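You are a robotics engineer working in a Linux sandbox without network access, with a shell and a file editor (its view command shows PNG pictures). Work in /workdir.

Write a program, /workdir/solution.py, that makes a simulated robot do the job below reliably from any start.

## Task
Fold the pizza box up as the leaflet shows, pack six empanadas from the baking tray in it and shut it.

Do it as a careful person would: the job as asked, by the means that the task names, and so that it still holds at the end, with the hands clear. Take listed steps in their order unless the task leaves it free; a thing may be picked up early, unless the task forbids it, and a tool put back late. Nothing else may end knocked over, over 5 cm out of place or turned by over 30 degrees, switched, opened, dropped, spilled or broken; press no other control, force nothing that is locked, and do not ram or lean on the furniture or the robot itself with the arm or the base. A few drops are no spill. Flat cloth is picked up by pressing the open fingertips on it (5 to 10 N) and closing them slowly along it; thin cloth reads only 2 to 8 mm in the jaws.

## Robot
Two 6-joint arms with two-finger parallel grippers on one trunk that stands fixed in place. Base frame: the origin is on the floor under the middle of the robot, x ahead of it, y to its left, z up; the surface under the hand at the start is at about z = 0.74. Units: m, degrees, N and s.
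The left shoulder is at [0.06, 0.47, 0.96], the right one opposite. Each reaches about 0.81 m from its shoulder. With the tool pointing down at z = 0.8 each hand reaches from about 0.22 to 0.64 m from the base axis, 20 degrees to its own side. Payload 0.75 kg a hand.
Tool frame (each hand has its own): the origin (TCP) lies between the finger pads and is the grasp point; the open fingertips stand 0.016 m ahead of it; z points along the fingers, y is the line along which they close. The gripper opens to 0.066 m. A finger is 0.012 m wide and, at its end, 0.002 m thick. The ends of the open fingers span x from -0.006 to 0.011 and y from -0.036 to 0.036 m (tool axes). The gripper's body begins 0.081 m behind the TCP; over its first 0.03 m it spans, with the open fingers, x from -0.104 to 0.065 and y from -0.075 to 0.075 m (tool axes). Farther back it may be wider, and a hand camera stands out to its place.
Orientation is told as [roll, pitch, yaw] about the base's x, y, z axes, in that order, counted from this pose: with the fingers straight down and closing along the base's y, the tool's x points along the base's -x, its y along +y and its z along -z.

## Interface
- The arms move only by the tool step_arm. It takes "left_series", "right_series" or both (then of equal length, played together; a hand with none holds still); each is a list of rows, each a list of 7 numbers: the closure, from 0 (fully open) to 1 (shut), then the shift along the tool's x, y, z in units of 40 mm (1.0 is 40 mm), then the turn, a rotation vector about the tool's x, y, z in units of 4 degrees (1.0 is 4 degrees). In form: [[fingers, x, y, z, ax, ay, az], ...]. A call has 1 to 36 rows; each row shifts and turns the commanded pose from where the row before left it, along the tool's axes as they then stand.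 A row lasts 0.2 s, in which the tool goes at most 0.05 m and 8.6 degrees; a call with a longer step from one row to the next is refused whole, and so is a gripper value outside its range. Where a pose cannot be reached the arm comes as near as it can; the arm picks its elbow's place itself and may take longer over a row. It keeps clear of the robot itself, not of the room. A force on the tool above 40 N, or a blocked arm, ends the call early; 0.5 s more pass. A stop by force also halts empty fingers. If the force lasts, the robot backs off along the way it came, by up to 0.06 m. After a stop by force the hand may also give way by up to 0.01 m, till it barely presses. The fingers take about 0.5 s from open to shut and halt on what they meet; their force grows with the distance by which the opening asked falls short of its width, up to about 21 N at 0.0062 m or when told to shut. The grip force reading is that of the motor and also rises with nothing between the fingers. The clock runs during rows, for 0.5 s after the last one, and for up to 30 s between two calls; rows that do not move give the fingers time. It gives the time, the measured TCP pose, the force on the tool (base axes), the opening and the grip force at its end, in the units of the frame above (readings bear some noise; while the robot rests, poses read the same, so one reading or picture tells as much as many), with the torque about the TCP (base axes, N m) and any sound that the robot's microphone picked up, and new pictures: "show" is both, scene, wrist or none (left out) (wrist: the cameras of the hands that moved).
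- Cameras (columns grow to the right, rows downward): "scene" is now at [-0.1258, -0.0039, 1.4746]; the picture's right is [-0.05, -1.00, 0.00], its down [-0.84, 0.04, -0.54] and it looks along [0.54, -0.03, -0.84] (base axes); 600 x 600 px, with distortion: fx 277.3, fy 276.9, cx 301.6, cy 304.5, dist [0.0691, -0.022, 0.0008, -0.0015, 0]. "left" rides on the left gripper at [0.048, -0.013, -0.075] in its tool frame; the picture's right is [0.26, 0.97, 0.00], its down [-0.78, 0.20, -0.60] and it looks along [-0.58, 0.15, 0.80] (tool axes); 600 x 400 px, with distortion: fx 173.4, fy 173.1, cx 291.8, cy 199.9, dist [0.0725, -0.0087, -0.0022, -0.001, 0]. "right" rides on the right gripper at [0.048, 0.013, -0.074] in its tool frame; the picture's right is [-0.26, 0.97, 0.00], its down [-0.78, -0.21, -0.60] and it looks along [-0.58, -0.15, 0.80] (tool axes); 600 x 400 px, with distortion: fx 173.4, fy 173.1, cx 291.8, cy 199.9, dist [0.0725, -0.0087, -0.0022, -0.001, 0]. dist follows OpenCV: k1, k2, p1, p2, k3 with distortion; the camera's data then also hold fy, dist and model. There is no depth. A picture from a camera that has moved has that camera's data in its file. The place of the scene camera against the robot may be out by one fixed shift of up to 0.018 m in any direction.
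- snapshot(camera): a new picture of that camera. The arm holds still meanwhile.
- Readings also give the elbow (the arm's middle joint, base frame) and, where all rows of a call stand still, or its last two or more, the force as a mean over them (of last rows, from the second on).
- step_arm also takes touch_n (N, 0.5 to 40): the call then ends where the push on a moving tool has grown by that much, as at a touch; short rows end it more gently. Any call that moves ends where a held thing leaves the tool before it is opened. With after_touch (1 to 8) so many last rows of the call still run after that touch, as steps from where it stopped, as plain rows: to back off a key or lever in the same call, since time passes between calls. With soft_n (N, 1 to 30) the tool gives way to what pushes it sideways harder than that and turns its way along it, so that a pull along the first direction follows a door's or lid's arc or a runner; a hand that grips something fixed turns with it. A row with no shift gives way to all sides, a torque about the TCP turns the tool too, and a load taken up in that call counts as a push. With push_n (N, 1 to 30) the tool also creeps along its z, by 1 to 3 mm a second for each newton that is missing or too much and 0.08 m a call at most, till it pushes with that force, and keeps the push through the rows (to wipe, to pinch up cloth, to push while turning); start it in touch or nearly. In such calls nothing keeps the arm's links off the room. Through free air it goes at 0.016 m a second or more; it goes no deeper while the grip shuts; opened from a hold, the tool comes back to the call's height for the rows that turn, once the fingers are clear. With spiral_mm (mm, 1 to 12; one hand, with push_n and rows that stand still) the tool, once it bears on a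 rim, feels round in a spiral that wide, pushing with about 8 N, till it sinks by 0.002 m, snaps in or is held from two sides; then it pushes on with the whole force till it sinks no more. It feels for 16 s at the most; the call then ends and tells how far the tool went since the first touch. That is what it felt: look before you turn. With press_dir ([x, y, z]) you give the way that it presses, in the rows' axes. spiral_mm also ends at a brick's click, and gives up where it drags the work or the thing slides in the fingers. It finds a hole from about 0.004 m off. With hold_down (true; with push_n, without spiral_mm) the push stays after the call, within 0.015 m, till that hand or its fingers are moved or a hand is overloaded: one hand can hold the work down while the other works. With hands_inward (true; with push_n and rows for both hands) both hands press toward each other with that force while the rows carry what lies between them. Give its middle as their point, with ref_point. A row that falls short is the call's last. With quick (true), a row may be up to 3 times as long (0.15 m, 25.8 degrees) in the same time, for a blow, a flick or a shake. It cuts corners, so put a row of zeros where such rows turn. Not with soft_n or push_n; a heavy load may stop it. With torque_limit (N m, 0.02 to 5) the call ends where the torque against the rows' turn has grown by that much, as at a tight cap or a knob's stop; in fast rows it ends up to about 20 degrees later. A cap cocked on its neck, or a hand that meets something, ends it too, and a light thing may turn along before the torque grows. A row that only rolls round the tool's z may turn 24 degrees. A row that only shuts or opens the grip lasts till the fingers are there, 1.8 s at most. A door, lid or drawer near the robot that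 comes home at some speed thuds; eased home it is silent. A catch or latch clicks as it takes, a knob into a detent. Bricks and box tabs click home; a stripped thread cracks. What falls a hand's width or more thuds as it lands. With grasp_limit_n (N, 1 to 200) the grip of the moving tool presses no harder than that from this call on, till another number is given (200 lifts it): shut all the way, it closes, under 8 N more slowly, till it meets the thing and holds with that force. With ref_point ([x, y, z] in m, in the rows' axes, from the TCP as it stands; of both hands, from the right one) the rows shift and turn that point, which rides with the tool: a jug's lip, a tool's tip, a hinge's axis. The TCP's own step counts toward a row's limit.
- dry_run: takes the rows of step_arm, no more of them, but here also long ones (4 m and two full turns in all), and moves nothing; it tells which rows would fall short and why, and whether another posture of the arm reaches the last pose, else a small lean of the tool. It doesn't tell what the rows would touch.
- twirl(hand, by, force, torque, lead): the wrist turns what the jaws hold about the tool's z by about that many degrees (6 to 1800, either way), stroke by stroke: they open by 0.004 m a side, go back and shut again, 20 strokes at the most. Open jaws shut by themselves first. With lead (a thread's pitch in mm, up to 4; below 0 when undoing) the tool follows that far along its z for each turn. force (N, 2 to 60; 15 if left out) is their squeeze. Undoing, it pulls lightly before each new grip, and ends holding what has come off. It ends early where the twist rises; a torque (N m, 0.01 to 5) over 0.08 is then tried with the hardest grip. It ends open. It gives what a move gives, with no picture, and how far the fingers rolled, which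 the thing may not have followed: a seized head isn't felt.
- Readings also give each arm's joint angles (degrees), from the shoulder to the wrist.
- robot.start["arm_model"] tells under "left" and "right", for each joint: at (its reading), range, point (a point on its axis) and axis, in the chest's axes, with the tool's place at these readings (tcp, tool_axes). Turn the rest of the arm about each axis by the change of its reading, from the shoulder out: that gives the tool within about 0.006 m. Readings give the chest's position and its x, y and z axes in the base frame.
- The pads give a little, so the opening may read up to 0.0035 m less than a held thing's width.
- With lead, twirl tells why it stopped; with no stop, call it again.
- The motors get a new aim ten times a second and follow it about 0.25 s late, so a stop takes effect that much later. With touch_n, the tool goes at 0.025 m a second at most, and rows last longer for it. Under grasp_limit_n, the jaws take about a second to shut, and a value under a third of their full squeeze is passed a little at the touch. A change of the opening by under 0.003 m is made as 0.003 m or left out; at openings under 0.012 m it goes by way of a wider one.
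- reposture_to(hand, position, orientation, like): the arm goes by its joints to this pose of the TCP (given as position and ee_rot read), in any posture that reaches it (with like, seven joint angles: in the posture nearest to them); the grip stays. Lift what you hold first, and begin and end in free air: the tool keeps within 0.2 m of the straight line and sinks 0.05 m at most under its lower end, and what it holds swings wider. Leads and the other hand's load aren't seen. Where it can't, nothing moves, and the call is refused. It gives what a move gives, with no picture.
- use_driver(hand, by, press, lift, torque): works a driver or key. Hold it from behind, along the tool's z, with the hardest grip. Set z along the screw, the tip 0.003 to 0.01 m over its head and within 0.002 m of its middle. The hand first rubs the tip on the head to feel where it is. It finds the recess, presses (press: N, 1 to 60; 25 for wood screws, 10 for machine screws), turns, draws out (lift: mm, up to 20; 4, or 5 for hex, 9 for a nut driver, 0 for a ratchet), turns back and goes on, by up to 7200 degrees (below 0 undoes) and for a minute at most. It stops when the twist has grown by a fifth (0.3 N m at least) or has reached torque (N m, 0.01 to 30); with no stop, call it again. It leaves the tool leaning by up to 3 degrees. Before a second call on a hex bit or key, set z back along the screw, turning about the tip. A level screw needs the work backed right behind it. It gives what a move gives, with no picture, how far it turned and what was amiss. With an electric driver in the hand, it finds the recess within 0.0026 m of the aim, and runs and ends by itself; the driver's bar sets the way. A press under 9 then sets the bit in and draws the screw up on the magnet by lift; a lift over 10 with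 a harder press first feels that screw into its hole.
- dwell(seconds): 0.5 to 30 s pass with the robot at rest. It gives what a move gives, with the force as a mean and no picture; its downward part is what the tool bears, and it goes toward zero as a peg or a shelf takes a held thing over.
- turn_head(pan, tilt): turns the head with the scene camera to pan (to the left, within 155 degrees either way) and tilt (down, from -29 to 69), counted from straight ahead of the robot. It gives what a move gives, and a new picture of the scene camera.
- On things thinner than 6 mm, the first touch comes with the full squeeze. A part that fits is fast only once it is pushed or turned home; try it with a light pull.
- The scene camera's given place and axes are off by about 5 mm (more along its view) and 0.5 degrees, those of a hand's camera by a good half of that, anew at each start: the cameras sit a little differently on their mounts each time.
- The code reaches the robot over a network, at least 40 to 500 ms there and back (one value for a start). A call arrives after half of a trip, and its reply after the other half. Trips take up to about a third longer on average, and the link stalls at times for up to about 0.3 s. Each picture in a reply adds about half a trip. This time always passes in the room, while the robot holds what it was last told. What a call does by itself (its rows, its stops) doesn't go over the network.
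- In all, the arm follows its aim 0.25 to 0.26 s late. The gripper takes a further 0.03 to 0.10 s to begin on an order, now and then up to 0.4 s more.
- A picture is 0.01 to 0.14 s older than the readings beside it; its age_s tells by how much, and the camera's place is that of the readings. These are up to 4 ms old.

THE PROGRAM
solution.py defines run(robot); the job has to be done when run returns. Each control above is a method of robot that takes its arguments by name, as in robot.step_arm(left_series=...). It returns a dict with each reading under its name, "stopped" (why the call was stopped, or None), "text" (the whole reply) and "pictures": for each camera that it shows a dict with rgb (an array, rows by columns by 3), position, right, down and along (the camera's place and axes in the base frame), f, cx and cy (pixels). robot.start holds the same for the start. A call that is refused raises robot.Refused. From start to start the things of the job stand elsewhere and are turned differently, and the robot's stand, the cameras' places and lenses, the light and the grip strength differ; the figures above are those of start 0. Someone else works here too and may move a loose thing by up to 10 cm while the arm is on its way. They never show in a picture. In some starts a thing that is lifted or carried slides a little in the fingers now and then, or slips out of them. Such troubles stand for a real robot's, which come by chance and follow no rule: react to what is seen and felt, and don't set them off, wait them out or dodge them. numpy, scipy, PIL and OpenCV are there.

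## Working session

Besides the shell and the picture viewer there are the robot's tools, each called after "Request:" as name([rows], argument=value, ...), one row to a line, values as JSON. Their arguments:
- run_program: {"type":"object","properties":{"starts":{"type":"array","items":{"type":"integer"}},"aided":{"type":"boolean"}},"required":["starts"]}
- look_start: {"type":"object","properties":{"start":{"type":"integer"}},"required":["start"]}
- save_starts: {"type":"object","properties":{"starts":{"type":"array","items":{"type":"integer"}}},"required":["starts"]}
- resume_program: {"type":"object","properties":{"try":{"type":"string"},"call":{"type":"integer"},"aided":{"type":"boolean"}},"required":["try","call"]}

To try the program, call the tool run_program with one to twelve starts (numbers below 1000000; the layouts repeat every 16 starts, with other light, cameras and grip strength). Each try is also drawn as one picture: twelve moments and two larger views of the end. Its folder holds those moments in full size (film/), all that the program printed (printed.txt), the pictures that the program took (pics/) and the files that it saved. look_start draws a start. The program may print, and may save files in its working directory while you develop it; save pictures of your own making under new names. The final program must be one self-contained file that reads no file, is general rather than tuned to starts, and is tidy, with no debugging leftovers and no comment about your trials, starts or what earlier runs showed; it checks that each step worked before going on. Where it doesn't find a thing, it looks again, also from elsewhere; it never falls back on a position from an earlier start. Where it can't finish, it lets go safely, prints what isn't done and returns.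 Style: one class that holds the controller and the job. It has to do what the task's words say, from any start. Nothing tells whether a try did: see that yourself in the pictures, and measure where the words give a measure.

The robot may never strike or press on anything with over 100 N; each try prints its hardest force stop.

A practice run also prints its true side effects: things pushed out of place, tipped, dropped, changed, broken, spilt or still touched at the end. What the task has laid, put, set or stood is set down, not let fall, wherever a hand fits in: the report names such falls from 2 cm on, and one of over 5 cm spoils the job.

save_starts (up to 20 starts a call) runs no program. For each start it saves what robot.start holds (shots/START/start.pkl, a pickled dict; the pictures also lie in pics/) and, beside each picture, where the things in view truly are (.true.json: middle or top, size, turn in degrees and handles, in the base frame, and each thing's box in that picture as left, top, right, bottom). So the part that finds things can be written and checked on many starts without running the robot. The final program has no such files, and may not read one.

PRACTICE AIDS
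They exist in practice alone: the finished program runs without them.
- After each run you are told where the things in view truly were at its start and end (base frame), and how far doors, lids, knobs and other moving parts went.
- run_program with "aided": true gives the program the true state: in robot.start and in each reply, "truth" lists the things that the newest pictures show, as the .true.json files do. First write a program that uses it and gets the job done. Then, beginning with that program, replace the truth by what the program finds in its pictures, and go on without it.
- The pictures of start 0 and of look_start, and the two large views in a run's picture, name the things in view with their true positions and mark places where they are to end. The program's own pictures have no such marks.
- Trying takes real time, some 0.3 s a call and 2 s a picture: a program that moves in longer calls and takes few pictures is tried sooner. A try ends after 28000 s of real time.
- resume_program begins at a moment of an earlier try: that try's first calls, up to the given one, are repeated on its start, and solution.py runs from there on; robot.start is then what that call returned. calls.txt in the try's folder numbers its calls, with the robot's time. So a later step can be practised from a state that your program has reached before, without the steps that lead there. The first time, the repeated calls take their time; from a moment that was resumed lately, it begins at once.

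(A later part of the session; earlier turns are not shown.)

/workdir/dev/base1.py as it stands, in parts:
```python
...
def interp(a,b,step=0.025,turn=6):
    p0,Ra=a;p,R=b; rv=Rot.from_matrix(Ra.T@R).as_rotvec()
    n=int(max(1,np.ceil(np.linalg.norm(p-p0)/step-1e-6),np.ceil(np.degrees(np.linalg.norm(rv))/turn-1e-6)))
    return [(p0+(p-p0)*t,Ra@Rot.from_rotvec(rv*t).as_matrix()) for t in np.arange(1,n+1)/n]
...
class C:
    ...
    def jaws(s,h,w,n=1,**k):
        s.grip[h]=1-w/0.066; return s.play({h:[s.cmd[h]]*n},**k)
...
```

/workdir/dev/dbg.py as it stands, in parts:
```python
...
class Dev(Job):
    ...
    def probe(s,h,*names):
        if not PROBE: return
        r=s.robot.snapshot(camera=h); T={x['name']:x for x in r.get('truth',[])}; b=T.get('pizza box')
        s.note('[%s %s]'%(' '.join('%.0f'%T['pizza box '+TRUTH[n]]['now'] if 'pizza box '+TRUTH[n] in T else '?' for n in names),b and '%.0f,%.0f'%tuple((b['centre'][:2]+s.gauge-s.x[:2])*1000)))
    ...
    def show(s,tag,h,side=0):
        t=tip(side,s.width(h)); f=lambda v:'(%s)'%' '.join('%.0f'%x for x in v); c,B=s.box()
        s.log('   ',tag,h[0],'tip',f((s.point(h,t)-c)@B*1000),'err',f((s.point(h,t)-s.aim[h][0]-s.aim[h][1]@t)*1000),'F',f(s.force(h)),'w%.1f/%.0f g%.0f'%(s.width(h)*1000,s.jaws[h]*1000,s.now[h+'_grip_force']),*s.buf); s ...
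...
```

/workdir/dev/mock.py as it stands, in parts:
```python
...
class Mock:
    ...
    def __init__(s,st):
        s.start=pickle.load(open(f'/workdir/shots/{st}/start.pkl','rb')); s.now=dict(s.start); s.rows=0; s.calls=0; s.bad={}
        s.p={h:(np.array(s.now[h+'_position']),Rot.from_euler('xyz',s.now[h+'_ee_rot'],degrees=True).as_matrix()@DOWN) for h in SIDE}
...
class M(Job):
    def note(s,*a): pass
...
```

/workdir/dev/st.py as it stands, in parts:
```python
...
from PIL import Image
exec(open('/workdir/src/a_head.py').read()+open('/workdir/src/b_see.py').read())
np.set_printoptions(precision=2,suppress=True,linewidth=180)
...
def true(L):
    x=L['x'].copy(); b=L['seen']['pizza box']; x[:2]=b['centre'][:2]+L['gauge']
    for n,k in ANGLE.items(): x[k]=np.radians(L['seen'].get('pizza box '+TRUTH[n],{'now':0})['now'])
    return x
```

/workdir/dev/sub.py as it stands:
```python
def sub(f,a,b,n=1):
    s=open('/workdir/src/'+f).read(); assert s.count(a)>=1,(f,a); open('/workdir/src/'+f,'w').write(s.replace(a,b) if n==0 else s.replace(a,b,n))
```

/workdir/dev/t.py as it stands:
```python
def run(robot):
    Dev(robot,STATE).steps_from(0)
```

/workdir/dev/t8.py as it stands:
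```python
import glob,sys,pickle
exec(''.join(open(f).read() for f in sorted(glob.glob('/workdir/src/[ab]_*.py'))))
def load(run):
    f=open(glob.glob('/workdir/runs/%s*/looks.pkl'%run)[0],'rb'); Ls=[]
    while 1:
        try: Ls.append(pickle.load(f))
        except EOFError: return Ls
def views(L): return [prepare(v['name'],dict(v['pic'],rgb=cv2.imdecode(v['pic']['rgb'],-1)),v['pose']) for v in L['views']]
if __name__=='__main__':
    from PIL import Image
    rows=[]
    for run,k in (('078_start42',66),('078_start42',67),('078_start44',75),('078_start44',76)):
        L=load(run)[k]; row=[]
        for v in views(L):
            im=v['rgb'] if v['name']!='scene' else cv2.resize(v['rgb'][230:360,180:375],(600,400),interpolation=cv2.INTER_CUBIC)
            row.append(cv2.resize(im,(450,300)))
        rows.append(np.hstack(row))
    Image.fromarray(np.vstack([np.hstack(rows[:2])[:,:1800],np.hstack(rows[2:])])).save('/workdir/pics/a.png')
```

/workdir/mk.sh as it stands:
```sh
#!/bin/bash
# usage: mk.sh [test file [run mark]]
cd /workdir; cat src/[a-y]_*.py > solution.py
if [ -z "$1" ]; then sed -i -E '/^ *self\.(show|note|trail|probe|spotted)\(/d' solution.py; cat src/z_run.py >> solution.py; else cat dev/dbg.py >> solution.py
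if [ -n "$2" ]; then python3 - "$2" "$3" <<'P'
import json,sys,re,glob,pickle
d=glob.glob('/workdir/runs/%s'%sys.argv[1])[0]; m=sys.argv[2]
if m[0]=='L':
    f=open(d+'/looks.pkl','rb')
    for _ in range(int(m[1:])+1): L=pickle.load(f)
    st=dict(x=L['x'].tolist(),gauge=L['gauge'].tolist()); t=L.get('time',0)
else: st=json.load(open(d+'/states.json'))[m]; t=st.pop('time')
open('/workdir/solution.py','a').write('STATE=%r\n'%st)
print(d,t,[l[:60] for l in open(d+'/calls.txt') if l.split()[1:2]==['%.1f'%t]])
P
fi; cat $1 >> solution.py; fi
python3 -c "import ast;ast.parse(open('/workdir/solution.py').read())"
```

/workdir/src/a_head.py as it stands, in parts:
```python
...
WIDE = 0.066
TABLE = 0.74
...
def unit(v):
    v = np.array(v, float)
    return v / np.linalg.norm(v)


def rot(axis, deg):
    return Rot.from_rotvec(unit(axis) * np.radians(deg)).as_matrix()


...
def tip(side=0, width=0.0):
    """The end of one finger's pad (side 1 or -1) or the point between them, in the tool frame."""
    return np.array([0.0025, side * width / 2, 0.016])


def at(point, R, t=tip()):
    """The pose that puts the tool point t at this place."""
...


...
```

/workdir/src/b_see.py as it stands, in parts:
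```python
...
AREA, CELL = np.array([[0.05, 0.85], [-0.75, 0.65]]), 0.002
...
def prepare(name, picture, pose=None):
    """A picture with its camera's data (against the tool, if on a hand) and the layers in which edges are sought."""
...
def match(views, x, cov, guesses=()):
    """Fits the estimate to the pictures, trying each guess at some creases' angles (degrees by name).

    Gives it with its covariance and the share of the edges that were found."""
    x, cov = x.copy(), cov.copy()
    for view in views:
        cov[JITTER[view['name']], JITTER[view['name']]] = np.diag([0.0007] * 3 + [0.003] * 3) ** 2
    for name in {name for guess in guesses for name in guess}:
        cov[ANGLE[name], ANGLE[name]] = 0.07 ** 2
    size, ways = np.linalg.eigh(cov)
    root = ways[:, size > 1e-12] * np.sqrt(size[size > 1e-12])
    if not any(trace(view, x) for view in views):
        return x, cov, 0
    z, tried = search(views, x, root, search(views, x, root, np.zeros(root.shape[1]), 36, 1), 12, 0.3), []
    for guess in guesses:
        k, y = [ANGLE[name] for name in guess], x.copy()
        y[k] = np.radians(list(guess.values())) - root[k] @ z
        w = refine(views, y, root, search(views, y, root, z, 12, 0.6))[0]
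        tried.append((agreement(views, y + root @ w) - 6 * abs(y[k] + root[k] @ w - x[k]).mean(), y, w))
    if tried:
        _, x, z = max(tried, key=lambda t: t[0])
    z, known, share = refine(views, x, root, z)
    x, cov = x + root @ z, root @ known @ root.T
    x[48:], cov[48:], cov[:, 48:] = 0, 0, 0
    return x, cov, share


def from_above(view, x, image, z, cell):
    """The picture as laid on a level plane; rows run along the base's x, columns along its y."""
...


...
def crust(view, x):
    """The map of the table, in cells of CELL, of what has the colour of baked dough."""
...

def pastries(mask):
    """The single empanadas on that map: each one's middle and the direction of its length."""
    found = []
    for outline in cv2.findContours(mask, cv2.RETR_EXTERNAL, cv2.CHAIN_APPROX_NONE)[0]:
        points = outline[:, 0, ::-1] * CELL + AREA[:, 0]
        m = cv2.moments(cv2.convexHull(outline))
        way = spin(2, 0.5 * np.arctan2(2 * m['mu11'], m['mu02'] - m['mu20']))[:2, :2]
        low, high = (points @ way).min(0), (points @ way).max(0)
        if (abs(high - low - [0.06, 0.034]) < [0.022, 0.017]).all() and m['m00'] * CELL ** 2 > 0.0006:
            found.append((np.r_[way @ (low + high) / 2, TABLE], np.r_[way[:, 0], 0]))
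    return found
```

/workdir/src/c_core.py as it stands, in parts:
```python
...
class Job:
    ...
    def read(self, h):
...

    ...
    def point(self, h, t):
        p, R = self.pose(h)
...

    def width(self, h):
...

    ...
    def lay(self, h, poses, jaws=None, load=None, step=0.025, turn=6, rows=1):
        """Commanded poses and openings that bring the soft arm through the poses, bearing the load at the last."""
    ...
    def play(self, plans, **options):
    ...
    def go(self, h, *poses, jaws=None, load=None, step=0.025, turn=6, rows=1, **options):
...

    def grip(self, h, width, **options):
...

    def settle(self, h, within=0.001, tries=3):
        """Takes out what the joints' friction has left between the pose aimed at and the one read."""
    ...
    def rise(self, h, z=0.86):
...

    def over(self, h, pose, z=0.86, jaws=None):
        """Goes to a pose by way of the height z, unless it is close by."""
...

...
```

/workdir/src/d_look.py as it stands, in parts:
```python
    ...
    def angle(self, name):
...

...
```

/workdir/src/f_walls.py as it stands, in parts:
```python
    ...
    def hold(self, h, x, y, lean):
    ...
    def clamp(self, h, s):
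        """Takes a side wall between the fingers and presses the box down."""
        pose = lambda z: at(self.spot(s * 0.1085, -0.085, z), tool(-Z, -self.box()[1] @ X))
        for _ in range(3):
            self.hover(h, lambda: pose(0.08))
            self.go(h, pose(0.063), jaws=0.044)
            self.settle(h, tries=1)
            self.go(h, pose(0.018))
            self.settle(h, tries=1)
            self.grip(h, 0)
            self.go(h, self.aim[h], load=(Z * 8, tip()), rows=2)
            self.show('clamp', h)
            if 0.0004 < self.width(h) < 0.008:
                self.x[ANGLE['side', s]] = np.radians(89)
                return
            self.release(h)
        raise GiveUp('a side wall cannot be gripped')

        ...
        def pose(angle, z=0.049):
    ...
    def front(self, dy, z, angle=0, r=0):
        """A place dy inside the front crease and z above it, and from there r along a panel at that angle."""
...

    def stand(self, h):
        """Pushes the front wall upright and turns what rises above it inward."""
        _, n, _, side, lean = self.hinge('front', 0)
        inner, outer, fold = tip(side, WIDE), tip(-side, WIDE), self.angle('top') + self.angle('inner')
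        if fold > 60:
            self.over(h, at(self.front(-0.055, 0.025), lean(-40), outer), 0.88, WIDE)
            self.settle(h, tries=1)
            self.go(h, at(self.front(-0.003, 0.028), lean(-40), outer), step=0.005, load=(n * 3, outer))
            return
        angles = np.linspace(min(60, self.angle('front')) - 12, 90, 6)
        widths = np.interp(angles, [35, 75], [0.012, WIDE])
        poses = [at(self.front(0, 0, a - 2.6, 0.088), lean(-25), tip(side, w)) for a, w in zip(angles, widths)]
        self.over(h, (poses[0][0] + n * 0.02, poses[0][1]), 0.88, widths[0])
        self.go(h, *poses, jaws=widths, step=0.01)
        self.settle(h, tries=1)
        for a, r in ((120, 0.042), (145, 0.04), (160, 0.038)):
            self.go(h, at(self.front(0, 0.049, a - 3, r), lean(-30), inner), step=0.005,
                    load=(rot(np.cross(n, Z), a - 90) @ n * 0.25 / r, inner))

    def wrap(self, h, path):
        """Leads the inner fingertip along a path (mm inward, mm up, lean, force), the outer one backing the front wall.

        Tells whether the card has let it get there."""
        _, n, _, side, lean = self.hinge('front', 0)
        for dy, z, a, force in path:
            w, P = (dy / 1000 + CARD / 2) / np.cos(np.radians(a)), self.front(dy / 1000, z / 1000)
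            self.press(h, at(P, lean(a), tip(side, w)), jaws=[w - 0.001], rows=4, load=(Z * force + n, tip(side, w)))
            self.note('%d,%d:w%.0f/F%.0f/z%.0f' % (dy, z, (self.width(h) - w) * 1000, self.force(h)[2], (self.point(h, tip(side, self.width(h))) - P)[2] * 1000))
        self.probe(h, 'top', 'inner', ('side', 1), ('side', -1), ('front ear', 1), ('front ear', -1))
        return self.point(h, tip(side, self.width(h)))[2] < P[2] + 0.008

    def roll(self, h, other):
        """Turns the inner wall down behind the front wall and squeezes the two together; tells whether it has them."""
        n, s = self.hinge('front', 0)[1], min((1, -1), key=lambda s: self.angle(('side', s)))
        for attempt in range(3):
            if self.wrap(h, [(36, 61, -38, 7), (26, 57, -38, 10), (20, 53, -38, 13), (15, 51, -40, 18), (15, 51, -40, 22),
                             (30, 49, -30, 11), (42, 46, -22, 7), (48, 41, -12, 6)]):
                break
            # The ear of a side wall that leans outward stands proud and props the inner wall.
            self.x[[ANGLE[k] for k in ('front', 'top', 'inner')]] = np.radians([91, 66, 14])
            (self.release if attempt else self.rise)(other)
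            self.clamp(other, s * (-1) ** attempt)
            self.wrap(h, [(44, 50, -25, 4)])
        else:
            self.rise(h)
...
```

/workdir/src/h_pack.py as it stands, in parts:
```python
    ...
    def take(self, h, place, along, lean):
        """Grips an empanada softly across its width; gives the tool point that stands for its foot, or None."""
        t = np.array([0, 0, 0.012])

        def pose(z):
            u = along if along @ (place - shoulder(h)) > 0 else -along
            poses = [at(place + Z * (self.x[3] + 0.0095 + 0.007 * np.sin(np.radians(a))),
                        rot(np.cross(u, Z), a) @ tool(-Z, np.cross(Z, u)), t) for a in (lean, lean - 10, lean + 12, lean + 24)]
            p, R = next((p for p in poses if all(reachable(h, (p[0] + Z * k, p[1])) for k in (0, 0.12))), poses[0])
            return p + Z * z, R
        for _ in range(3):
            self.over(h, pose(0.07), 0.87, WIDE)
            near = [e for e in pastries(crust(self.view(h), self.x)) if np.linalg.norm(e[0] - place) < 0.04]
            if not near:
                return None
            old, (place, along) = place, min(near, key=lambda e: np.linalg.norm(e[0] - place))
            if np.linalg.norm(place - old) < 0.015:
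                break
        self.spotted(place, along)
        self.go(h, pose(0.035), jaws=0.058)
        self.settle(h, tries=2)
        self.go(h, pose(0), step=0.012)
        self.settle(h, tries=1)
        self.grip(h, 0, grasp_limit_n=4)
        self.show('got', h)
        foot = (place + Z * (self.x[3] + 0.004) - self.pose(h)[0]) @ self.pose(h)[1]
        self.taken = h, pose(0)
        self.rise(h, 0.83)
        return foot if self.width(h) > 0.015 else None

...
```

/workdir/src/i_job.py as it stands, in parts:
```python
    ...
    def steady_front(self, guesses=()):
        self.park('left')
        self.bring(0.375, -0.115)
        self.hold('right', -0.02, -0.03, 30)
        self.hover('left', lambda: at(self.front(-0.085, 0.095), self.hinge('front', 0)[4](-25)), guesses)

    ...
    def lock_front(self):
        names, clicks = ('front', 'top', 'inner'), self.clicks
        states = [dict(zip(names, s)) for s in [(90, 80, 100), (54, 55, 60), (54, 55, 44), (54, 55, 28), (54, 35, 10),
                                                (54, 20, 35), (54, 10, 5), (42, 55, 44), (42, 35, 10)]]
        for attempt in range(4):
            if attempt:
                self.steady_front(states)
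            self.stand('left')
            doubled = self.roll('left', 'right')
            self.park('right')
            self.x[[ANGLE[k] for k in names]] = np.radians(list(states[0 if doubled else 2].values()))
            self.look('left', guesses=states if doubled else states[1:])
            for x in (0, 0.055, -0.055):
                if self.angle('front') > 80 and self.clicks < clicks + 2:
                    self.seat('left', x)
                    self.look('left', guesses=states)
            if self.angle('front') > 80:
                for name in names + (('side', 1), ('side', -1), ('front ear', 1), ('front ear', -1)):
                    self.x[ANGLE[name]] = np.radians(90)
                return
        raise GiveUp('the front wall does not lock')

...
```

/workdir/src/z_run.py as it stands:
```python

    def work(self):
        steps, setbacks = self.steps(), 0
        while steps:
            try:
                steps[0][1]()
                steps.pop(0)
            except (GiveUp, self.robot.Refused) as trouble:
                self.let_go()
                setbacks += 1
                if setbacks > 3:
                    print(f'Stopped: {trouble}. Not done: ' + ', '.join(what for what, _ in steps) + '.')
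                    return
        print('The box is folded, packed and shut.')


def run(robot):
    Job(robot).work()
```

View /workdir/pics/a.png

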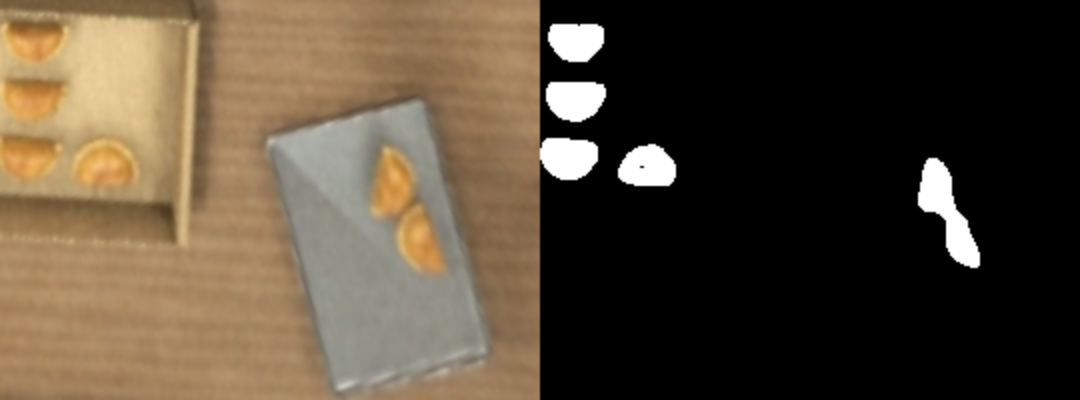

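```bash
cd /workdir && python3 - <<'E'
exec(open('/workdir/dev/sub.py').read())
s=open('src/f_walls.py').read()
a=s.index("        angles = np.linspace(min(60"); b=s.index("    def wrap")
s=s[:a]+'''        angles = np.linspace(min(60, self.angle('front')) - 12, 90, 6)
        widths, radii = np.interp(angles, [35, 75], [0.012, WIDE]), np.interp(angles, [60, 90], [0.088, 0.068])
        poses = [at(self.front(0, 0, a - 3, r), lean(-30), tip(side, w)) for a, r, w in zip(angles, radii, widths)]
        self.over(h, (poses[0][0] + n * 0.02, poses[0][1]), 0.88, widths[0])
        self.go(h, *poses, jaws=widths, step=0.01, load=(n * 3, inner))
        self.settle(h, tries=2)
        self.show('stand', h, side)
        # Only a push close above the wall makes the wall top's crease give before the inner wall's does.
        start = self.point(other, tip())
        for a, r, force in ((100, 0.019, 16), (115, 0.019, 20), (135, 0.022, 14), (150, 0.03, 9), (160, 0.036, 7)):
            push = rot(np.cross(n, Z), a - 90) @ n * force
            self.play({h: self.lay(h, [at(self.front(0, 0.049, a, r) + unit(push) * 0.0035, lean(-32), inner)],
                                   load=(push, inner), rows=4),
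                       other: self.lay(other, [self.aim[other]], rows=4,
                                       load=(Z * (11 + 0.75 * force) - n * max(0, push @ n - 8), tip()))})
            self.probe(h, 'front', 'top', 'inner')
            self.note('o%.0f,%.0f/%.0f' % (*(self.point(other, tip()) - start)[1:] * 1000, np.linalg.norm(self.force(other))))
            self.show('push', h, side)

'''+s[b:]
s=s.replace("def stand(self, h):","def stand(self, h, other):")
s=s.replace('''(20, 53, -38, 13), (15, 51, -40, 18), (15, 51, -40, 22),
                             (30, 49, -30, 11), (42, 46, -22, 7), (48, 41, -12, 6)]):''','''(20, 53, -38, 13), (20, 51, -38, 15),
                             (30, 49, -30, 11), (42, 46, -22, 7), (48, 41, -12, 6)]):''')
open('src/f_walls.py','w').write(s)
sub('i_job.py',"self.stand('left')","self.stand('left', 'right')")
sub('i_job.py',"self.hold('right', -0.02, -0.03, 30)","self.hold('right', -0.02, -0.015, 32)")
sub('i_job.py',"self.angle('front') > 80 and self.clicks < clicks + 2:","self.angle('front') > 80 and (x == 0 or self.clicks < clicks + 2):")
sub('b_see.py','''def pastries(mask):
    """The single empanadas on that map: each one's middle and the direction of its length."""
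    found = []
    for outline in cv2.findContours(mask, cv2.RETR_EXTERNAL, cv2.CHAIN_APPROX_NONE)[0]:
''','''def pastries(mask, neck=3):
    """The single empanadas on that map: each one's middle and the direction of its length."""
    found = []
    for outline in cv2.findContours(mask, cv2.RETR_EXTERNAL, cv2.CHAIN_APPROX_NONE)[0]:
''')
sub('b_see.py','''np.r_[way[:, 0], 0]))
    return found
''','''np.r_[way[:, 0], 0]))
        elif neck < 9 and 0.0018 < cv2.contourArea(outline) * CELL ** 2 < 0.013:
            blob = cv2.drawContours(np.zeros_like(mask), [outline], 0, 1, -1)
            cores = cv2.distanceTransform(blob, cv2.DIST_L2, 5) > neck
            owner = cv2.distanceTransformWithLabels((~cores).astype(np.uint8), cv2.DIST_L2, 5)[1]
            for k in np.unique(owner):
                found += pastries(blob * (owner == k), neck + 1)
    return found
''')
sub('h_pack.py',"        for _ in range(3):\n            self.over(h, pose(0.07)","        for k in range(5):\n            self.over(h, pose(0.07)")
sub('h_pack.py',"if np.linalg.norm(place - old) < 0.015:","if k and np.linalg.norm(place - old) < 0.005:")
sub('h_pack.py','''        self.taken = h, pose(0)
        self.rise(h, 0.83)
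''','''        if 0.028 < self.width(h) < 0.047:
            self.taken = h, pose(0)
        else:
            self.grip(h, 0.058)
        self.rise(h, 0.83)
''')
sub('h_pack.py',"return foot if self.width(h) > 0.015 else None","return foot if self.jaws[h] < 0.015 < self.width(h) else None")
E
python3 - <<'E'
exec(open('/workdir/dev/t8.py').read().split("if __name__")[0])
L=load('085_start64')[-1]; v=views(L)[0]
for p,u in pastries(crust(v,L['x'])): print(p.round(3),round(np.degrees(np.arctan2(u[1],u[0]))))
E
grep -ho 'got l.* w[0-9.]*/' runs/08[05]*/log.txt | grep -o 'w[0-9.]*' | sort | tr '\n' ' ' | cut -c1-700; grep -h 'emp(' runs/085*/log.txt | grep -o 'd([^)]*)' | tr '\n' ' '
```

```text
[0.438 0.304 0.74 ] 10
[0.491 0.329 0.74 ] 22
[0.414 0.016 0.74 ] -89
[ 0.408 -0.062  0.74 ] 87
[ 0.351 -0.055  0.74 ] -88
[ 0.292 -0.055  0.74 ] 90
w25.7 w35.7 w35.7 w35.8 w36.0 w36.0 w36.0 w36.0 w36.1 w36.1 w36.1 w36.1 w36.1 w36.2 w36.2 w36.2 w36.2 w36.3 w36.3 w36.3 w36.3 w36.3 w36.3 w36.3 w36.3 w36.3 w36.3 w36.3 w36.3 w36.4 w36.4 w36.4 w36.4 w36.4 w36.4 w36.4 w36.4 w36.4 w36.4 w36.5 w36.5 w36.5 w36.5 w36.5 w36.5 w36.5 w36.5 w36.5 w36.6 w36.7 w36.7 w36.7 w36.7 w36.7 w36.7 w36.7 w36.7 w36.7 w36.8 w36.9 w36.9 w36.9 w36.9 w36.9 w37.2 w37.2 w37.2 w37.4 w37.4 w37.4 w37.6 w39.5 
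d(4 2 -5) d(9 -1 -5) d(10 -1 -1) d(11 -2 -2) d(9 2 -1) d(-2 2 -3) d(-2 4 -1) d(-2 8 3) d(-4 4 3) d(-2 4 1) d(1 8 3) d(-2 3 -3) d(-1 2 -0) d(-0 4 -1) d(2 5 -1) d(3 3 4) d(-1 5 0) d(8 -1 4) d(8 -0 -3) d(6 5 3) d(5 3 0) d(7 4 -0) d(7 1 0) d(7 4 0) d(-3 4 0) d(-1 3 -0) d(1 6 2) d(-3 3 4) d(-1 4 2) d(1 6 4) d(1 -7 5) d(6 -4 13) d(-1 -1 -11) d(1 -5 2) d(1 1 -1) d(-0 1 -3) d(-4 11 25) d(-5 2 -1) d(-1 4 -2) d(-1 2 1) d(-4 2 3) d(-4 3 -1) d(-1 0 -1) d(0 -0 -2) d(-6 0 -4) d(-1 -0 1) d(1 0 -2) d(-4 1 -9) 
```

```bash
cd /workdir && ls shots | tr '\n' ' '; python3 - <<'E'
import json,pickle,numpy as np
exec(open('/workdir/dev/t8.py').read().split("if __name__")[0])
from PIL import Image
out=[]
for st in (1,17):
  try:
    S=pickle.load(open(f'/workdir/shots/{st}/start.pkl','rb'))
  except FileNotFoundError: continue
  for t in json.load(open(f'/workdir/shots/{st}/pics/000_scene.true.json'))['things']:
    if 'box ' not in t['name']: print(st,t['name'],np.round(t['centre'],3),t.get('yaw'),t.get('size'))
  v=prepare('scene',S['pictures']['scene']); AREA=np.array([[-0.3,0.95],[-0.85,0.65]])
  top=from_above(v,np.zeros(66),v['rgb'],TABLE,0.002)[::-1,::-1].copy()
  for x in np.arange(-0.2,0.95,0.2):
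    for y in np.arange(-0.8,0.65,0.2):
      c=(int((0.65-y)/0.002),int((0.95-x)/0.002)); cv2.circle(top,c,2,(255,0,0),-1); cv2.putText(top,'%.1f,%.1f'%(x+1e-9,y+1e-9),c,0,0.33,(0,255,0))
  out.append(top); break
Image.fromarray(np.hstack(out)).save('pics/a.png')
E
```

```text
0 1 10 11 12 13 14 15 2 3 4 5 6 7 8 9 1 pizza box [ 0.304 -0.234  0.741] 135.0 [0.213, 0.223, 0.003]
1 empanada [0.584 0.068 0.757] 51.0 [0.069, 0.038, 0.027]
1 empanada [0.588 0.183 0.757] -138.0 [0.069, 0.038, 0.027]
1 empanada [0.47  0.058 0.757] 44.0 [0.069, 0.038, 0.027]
1 empanada [0.643 0.131 0.757] -127.0 [0.069, 0.038, 0.026]
1 empanada [0.529 0.121 0.757] -130.0 [0.069, 0.038, 0.027]
1 empanada [0.525 0.006 0.757] -140.0 [0.069, 0.038, 0.026]
```

View /workdir/pics/a.png

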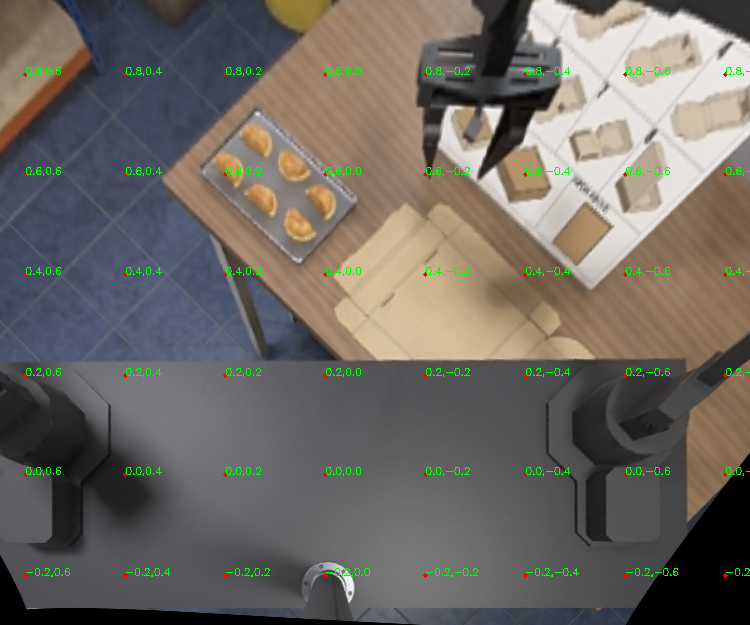

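```bash
cd /workdir && ./mk.sh dev/t.py && timeout 900 python3 dev/mock.py 0 2>&1 | tail -8 | cut -c1-250
```

```text
0 calls 714 rows 2869 pics 144
   front_ears>sweep near 0.168
```

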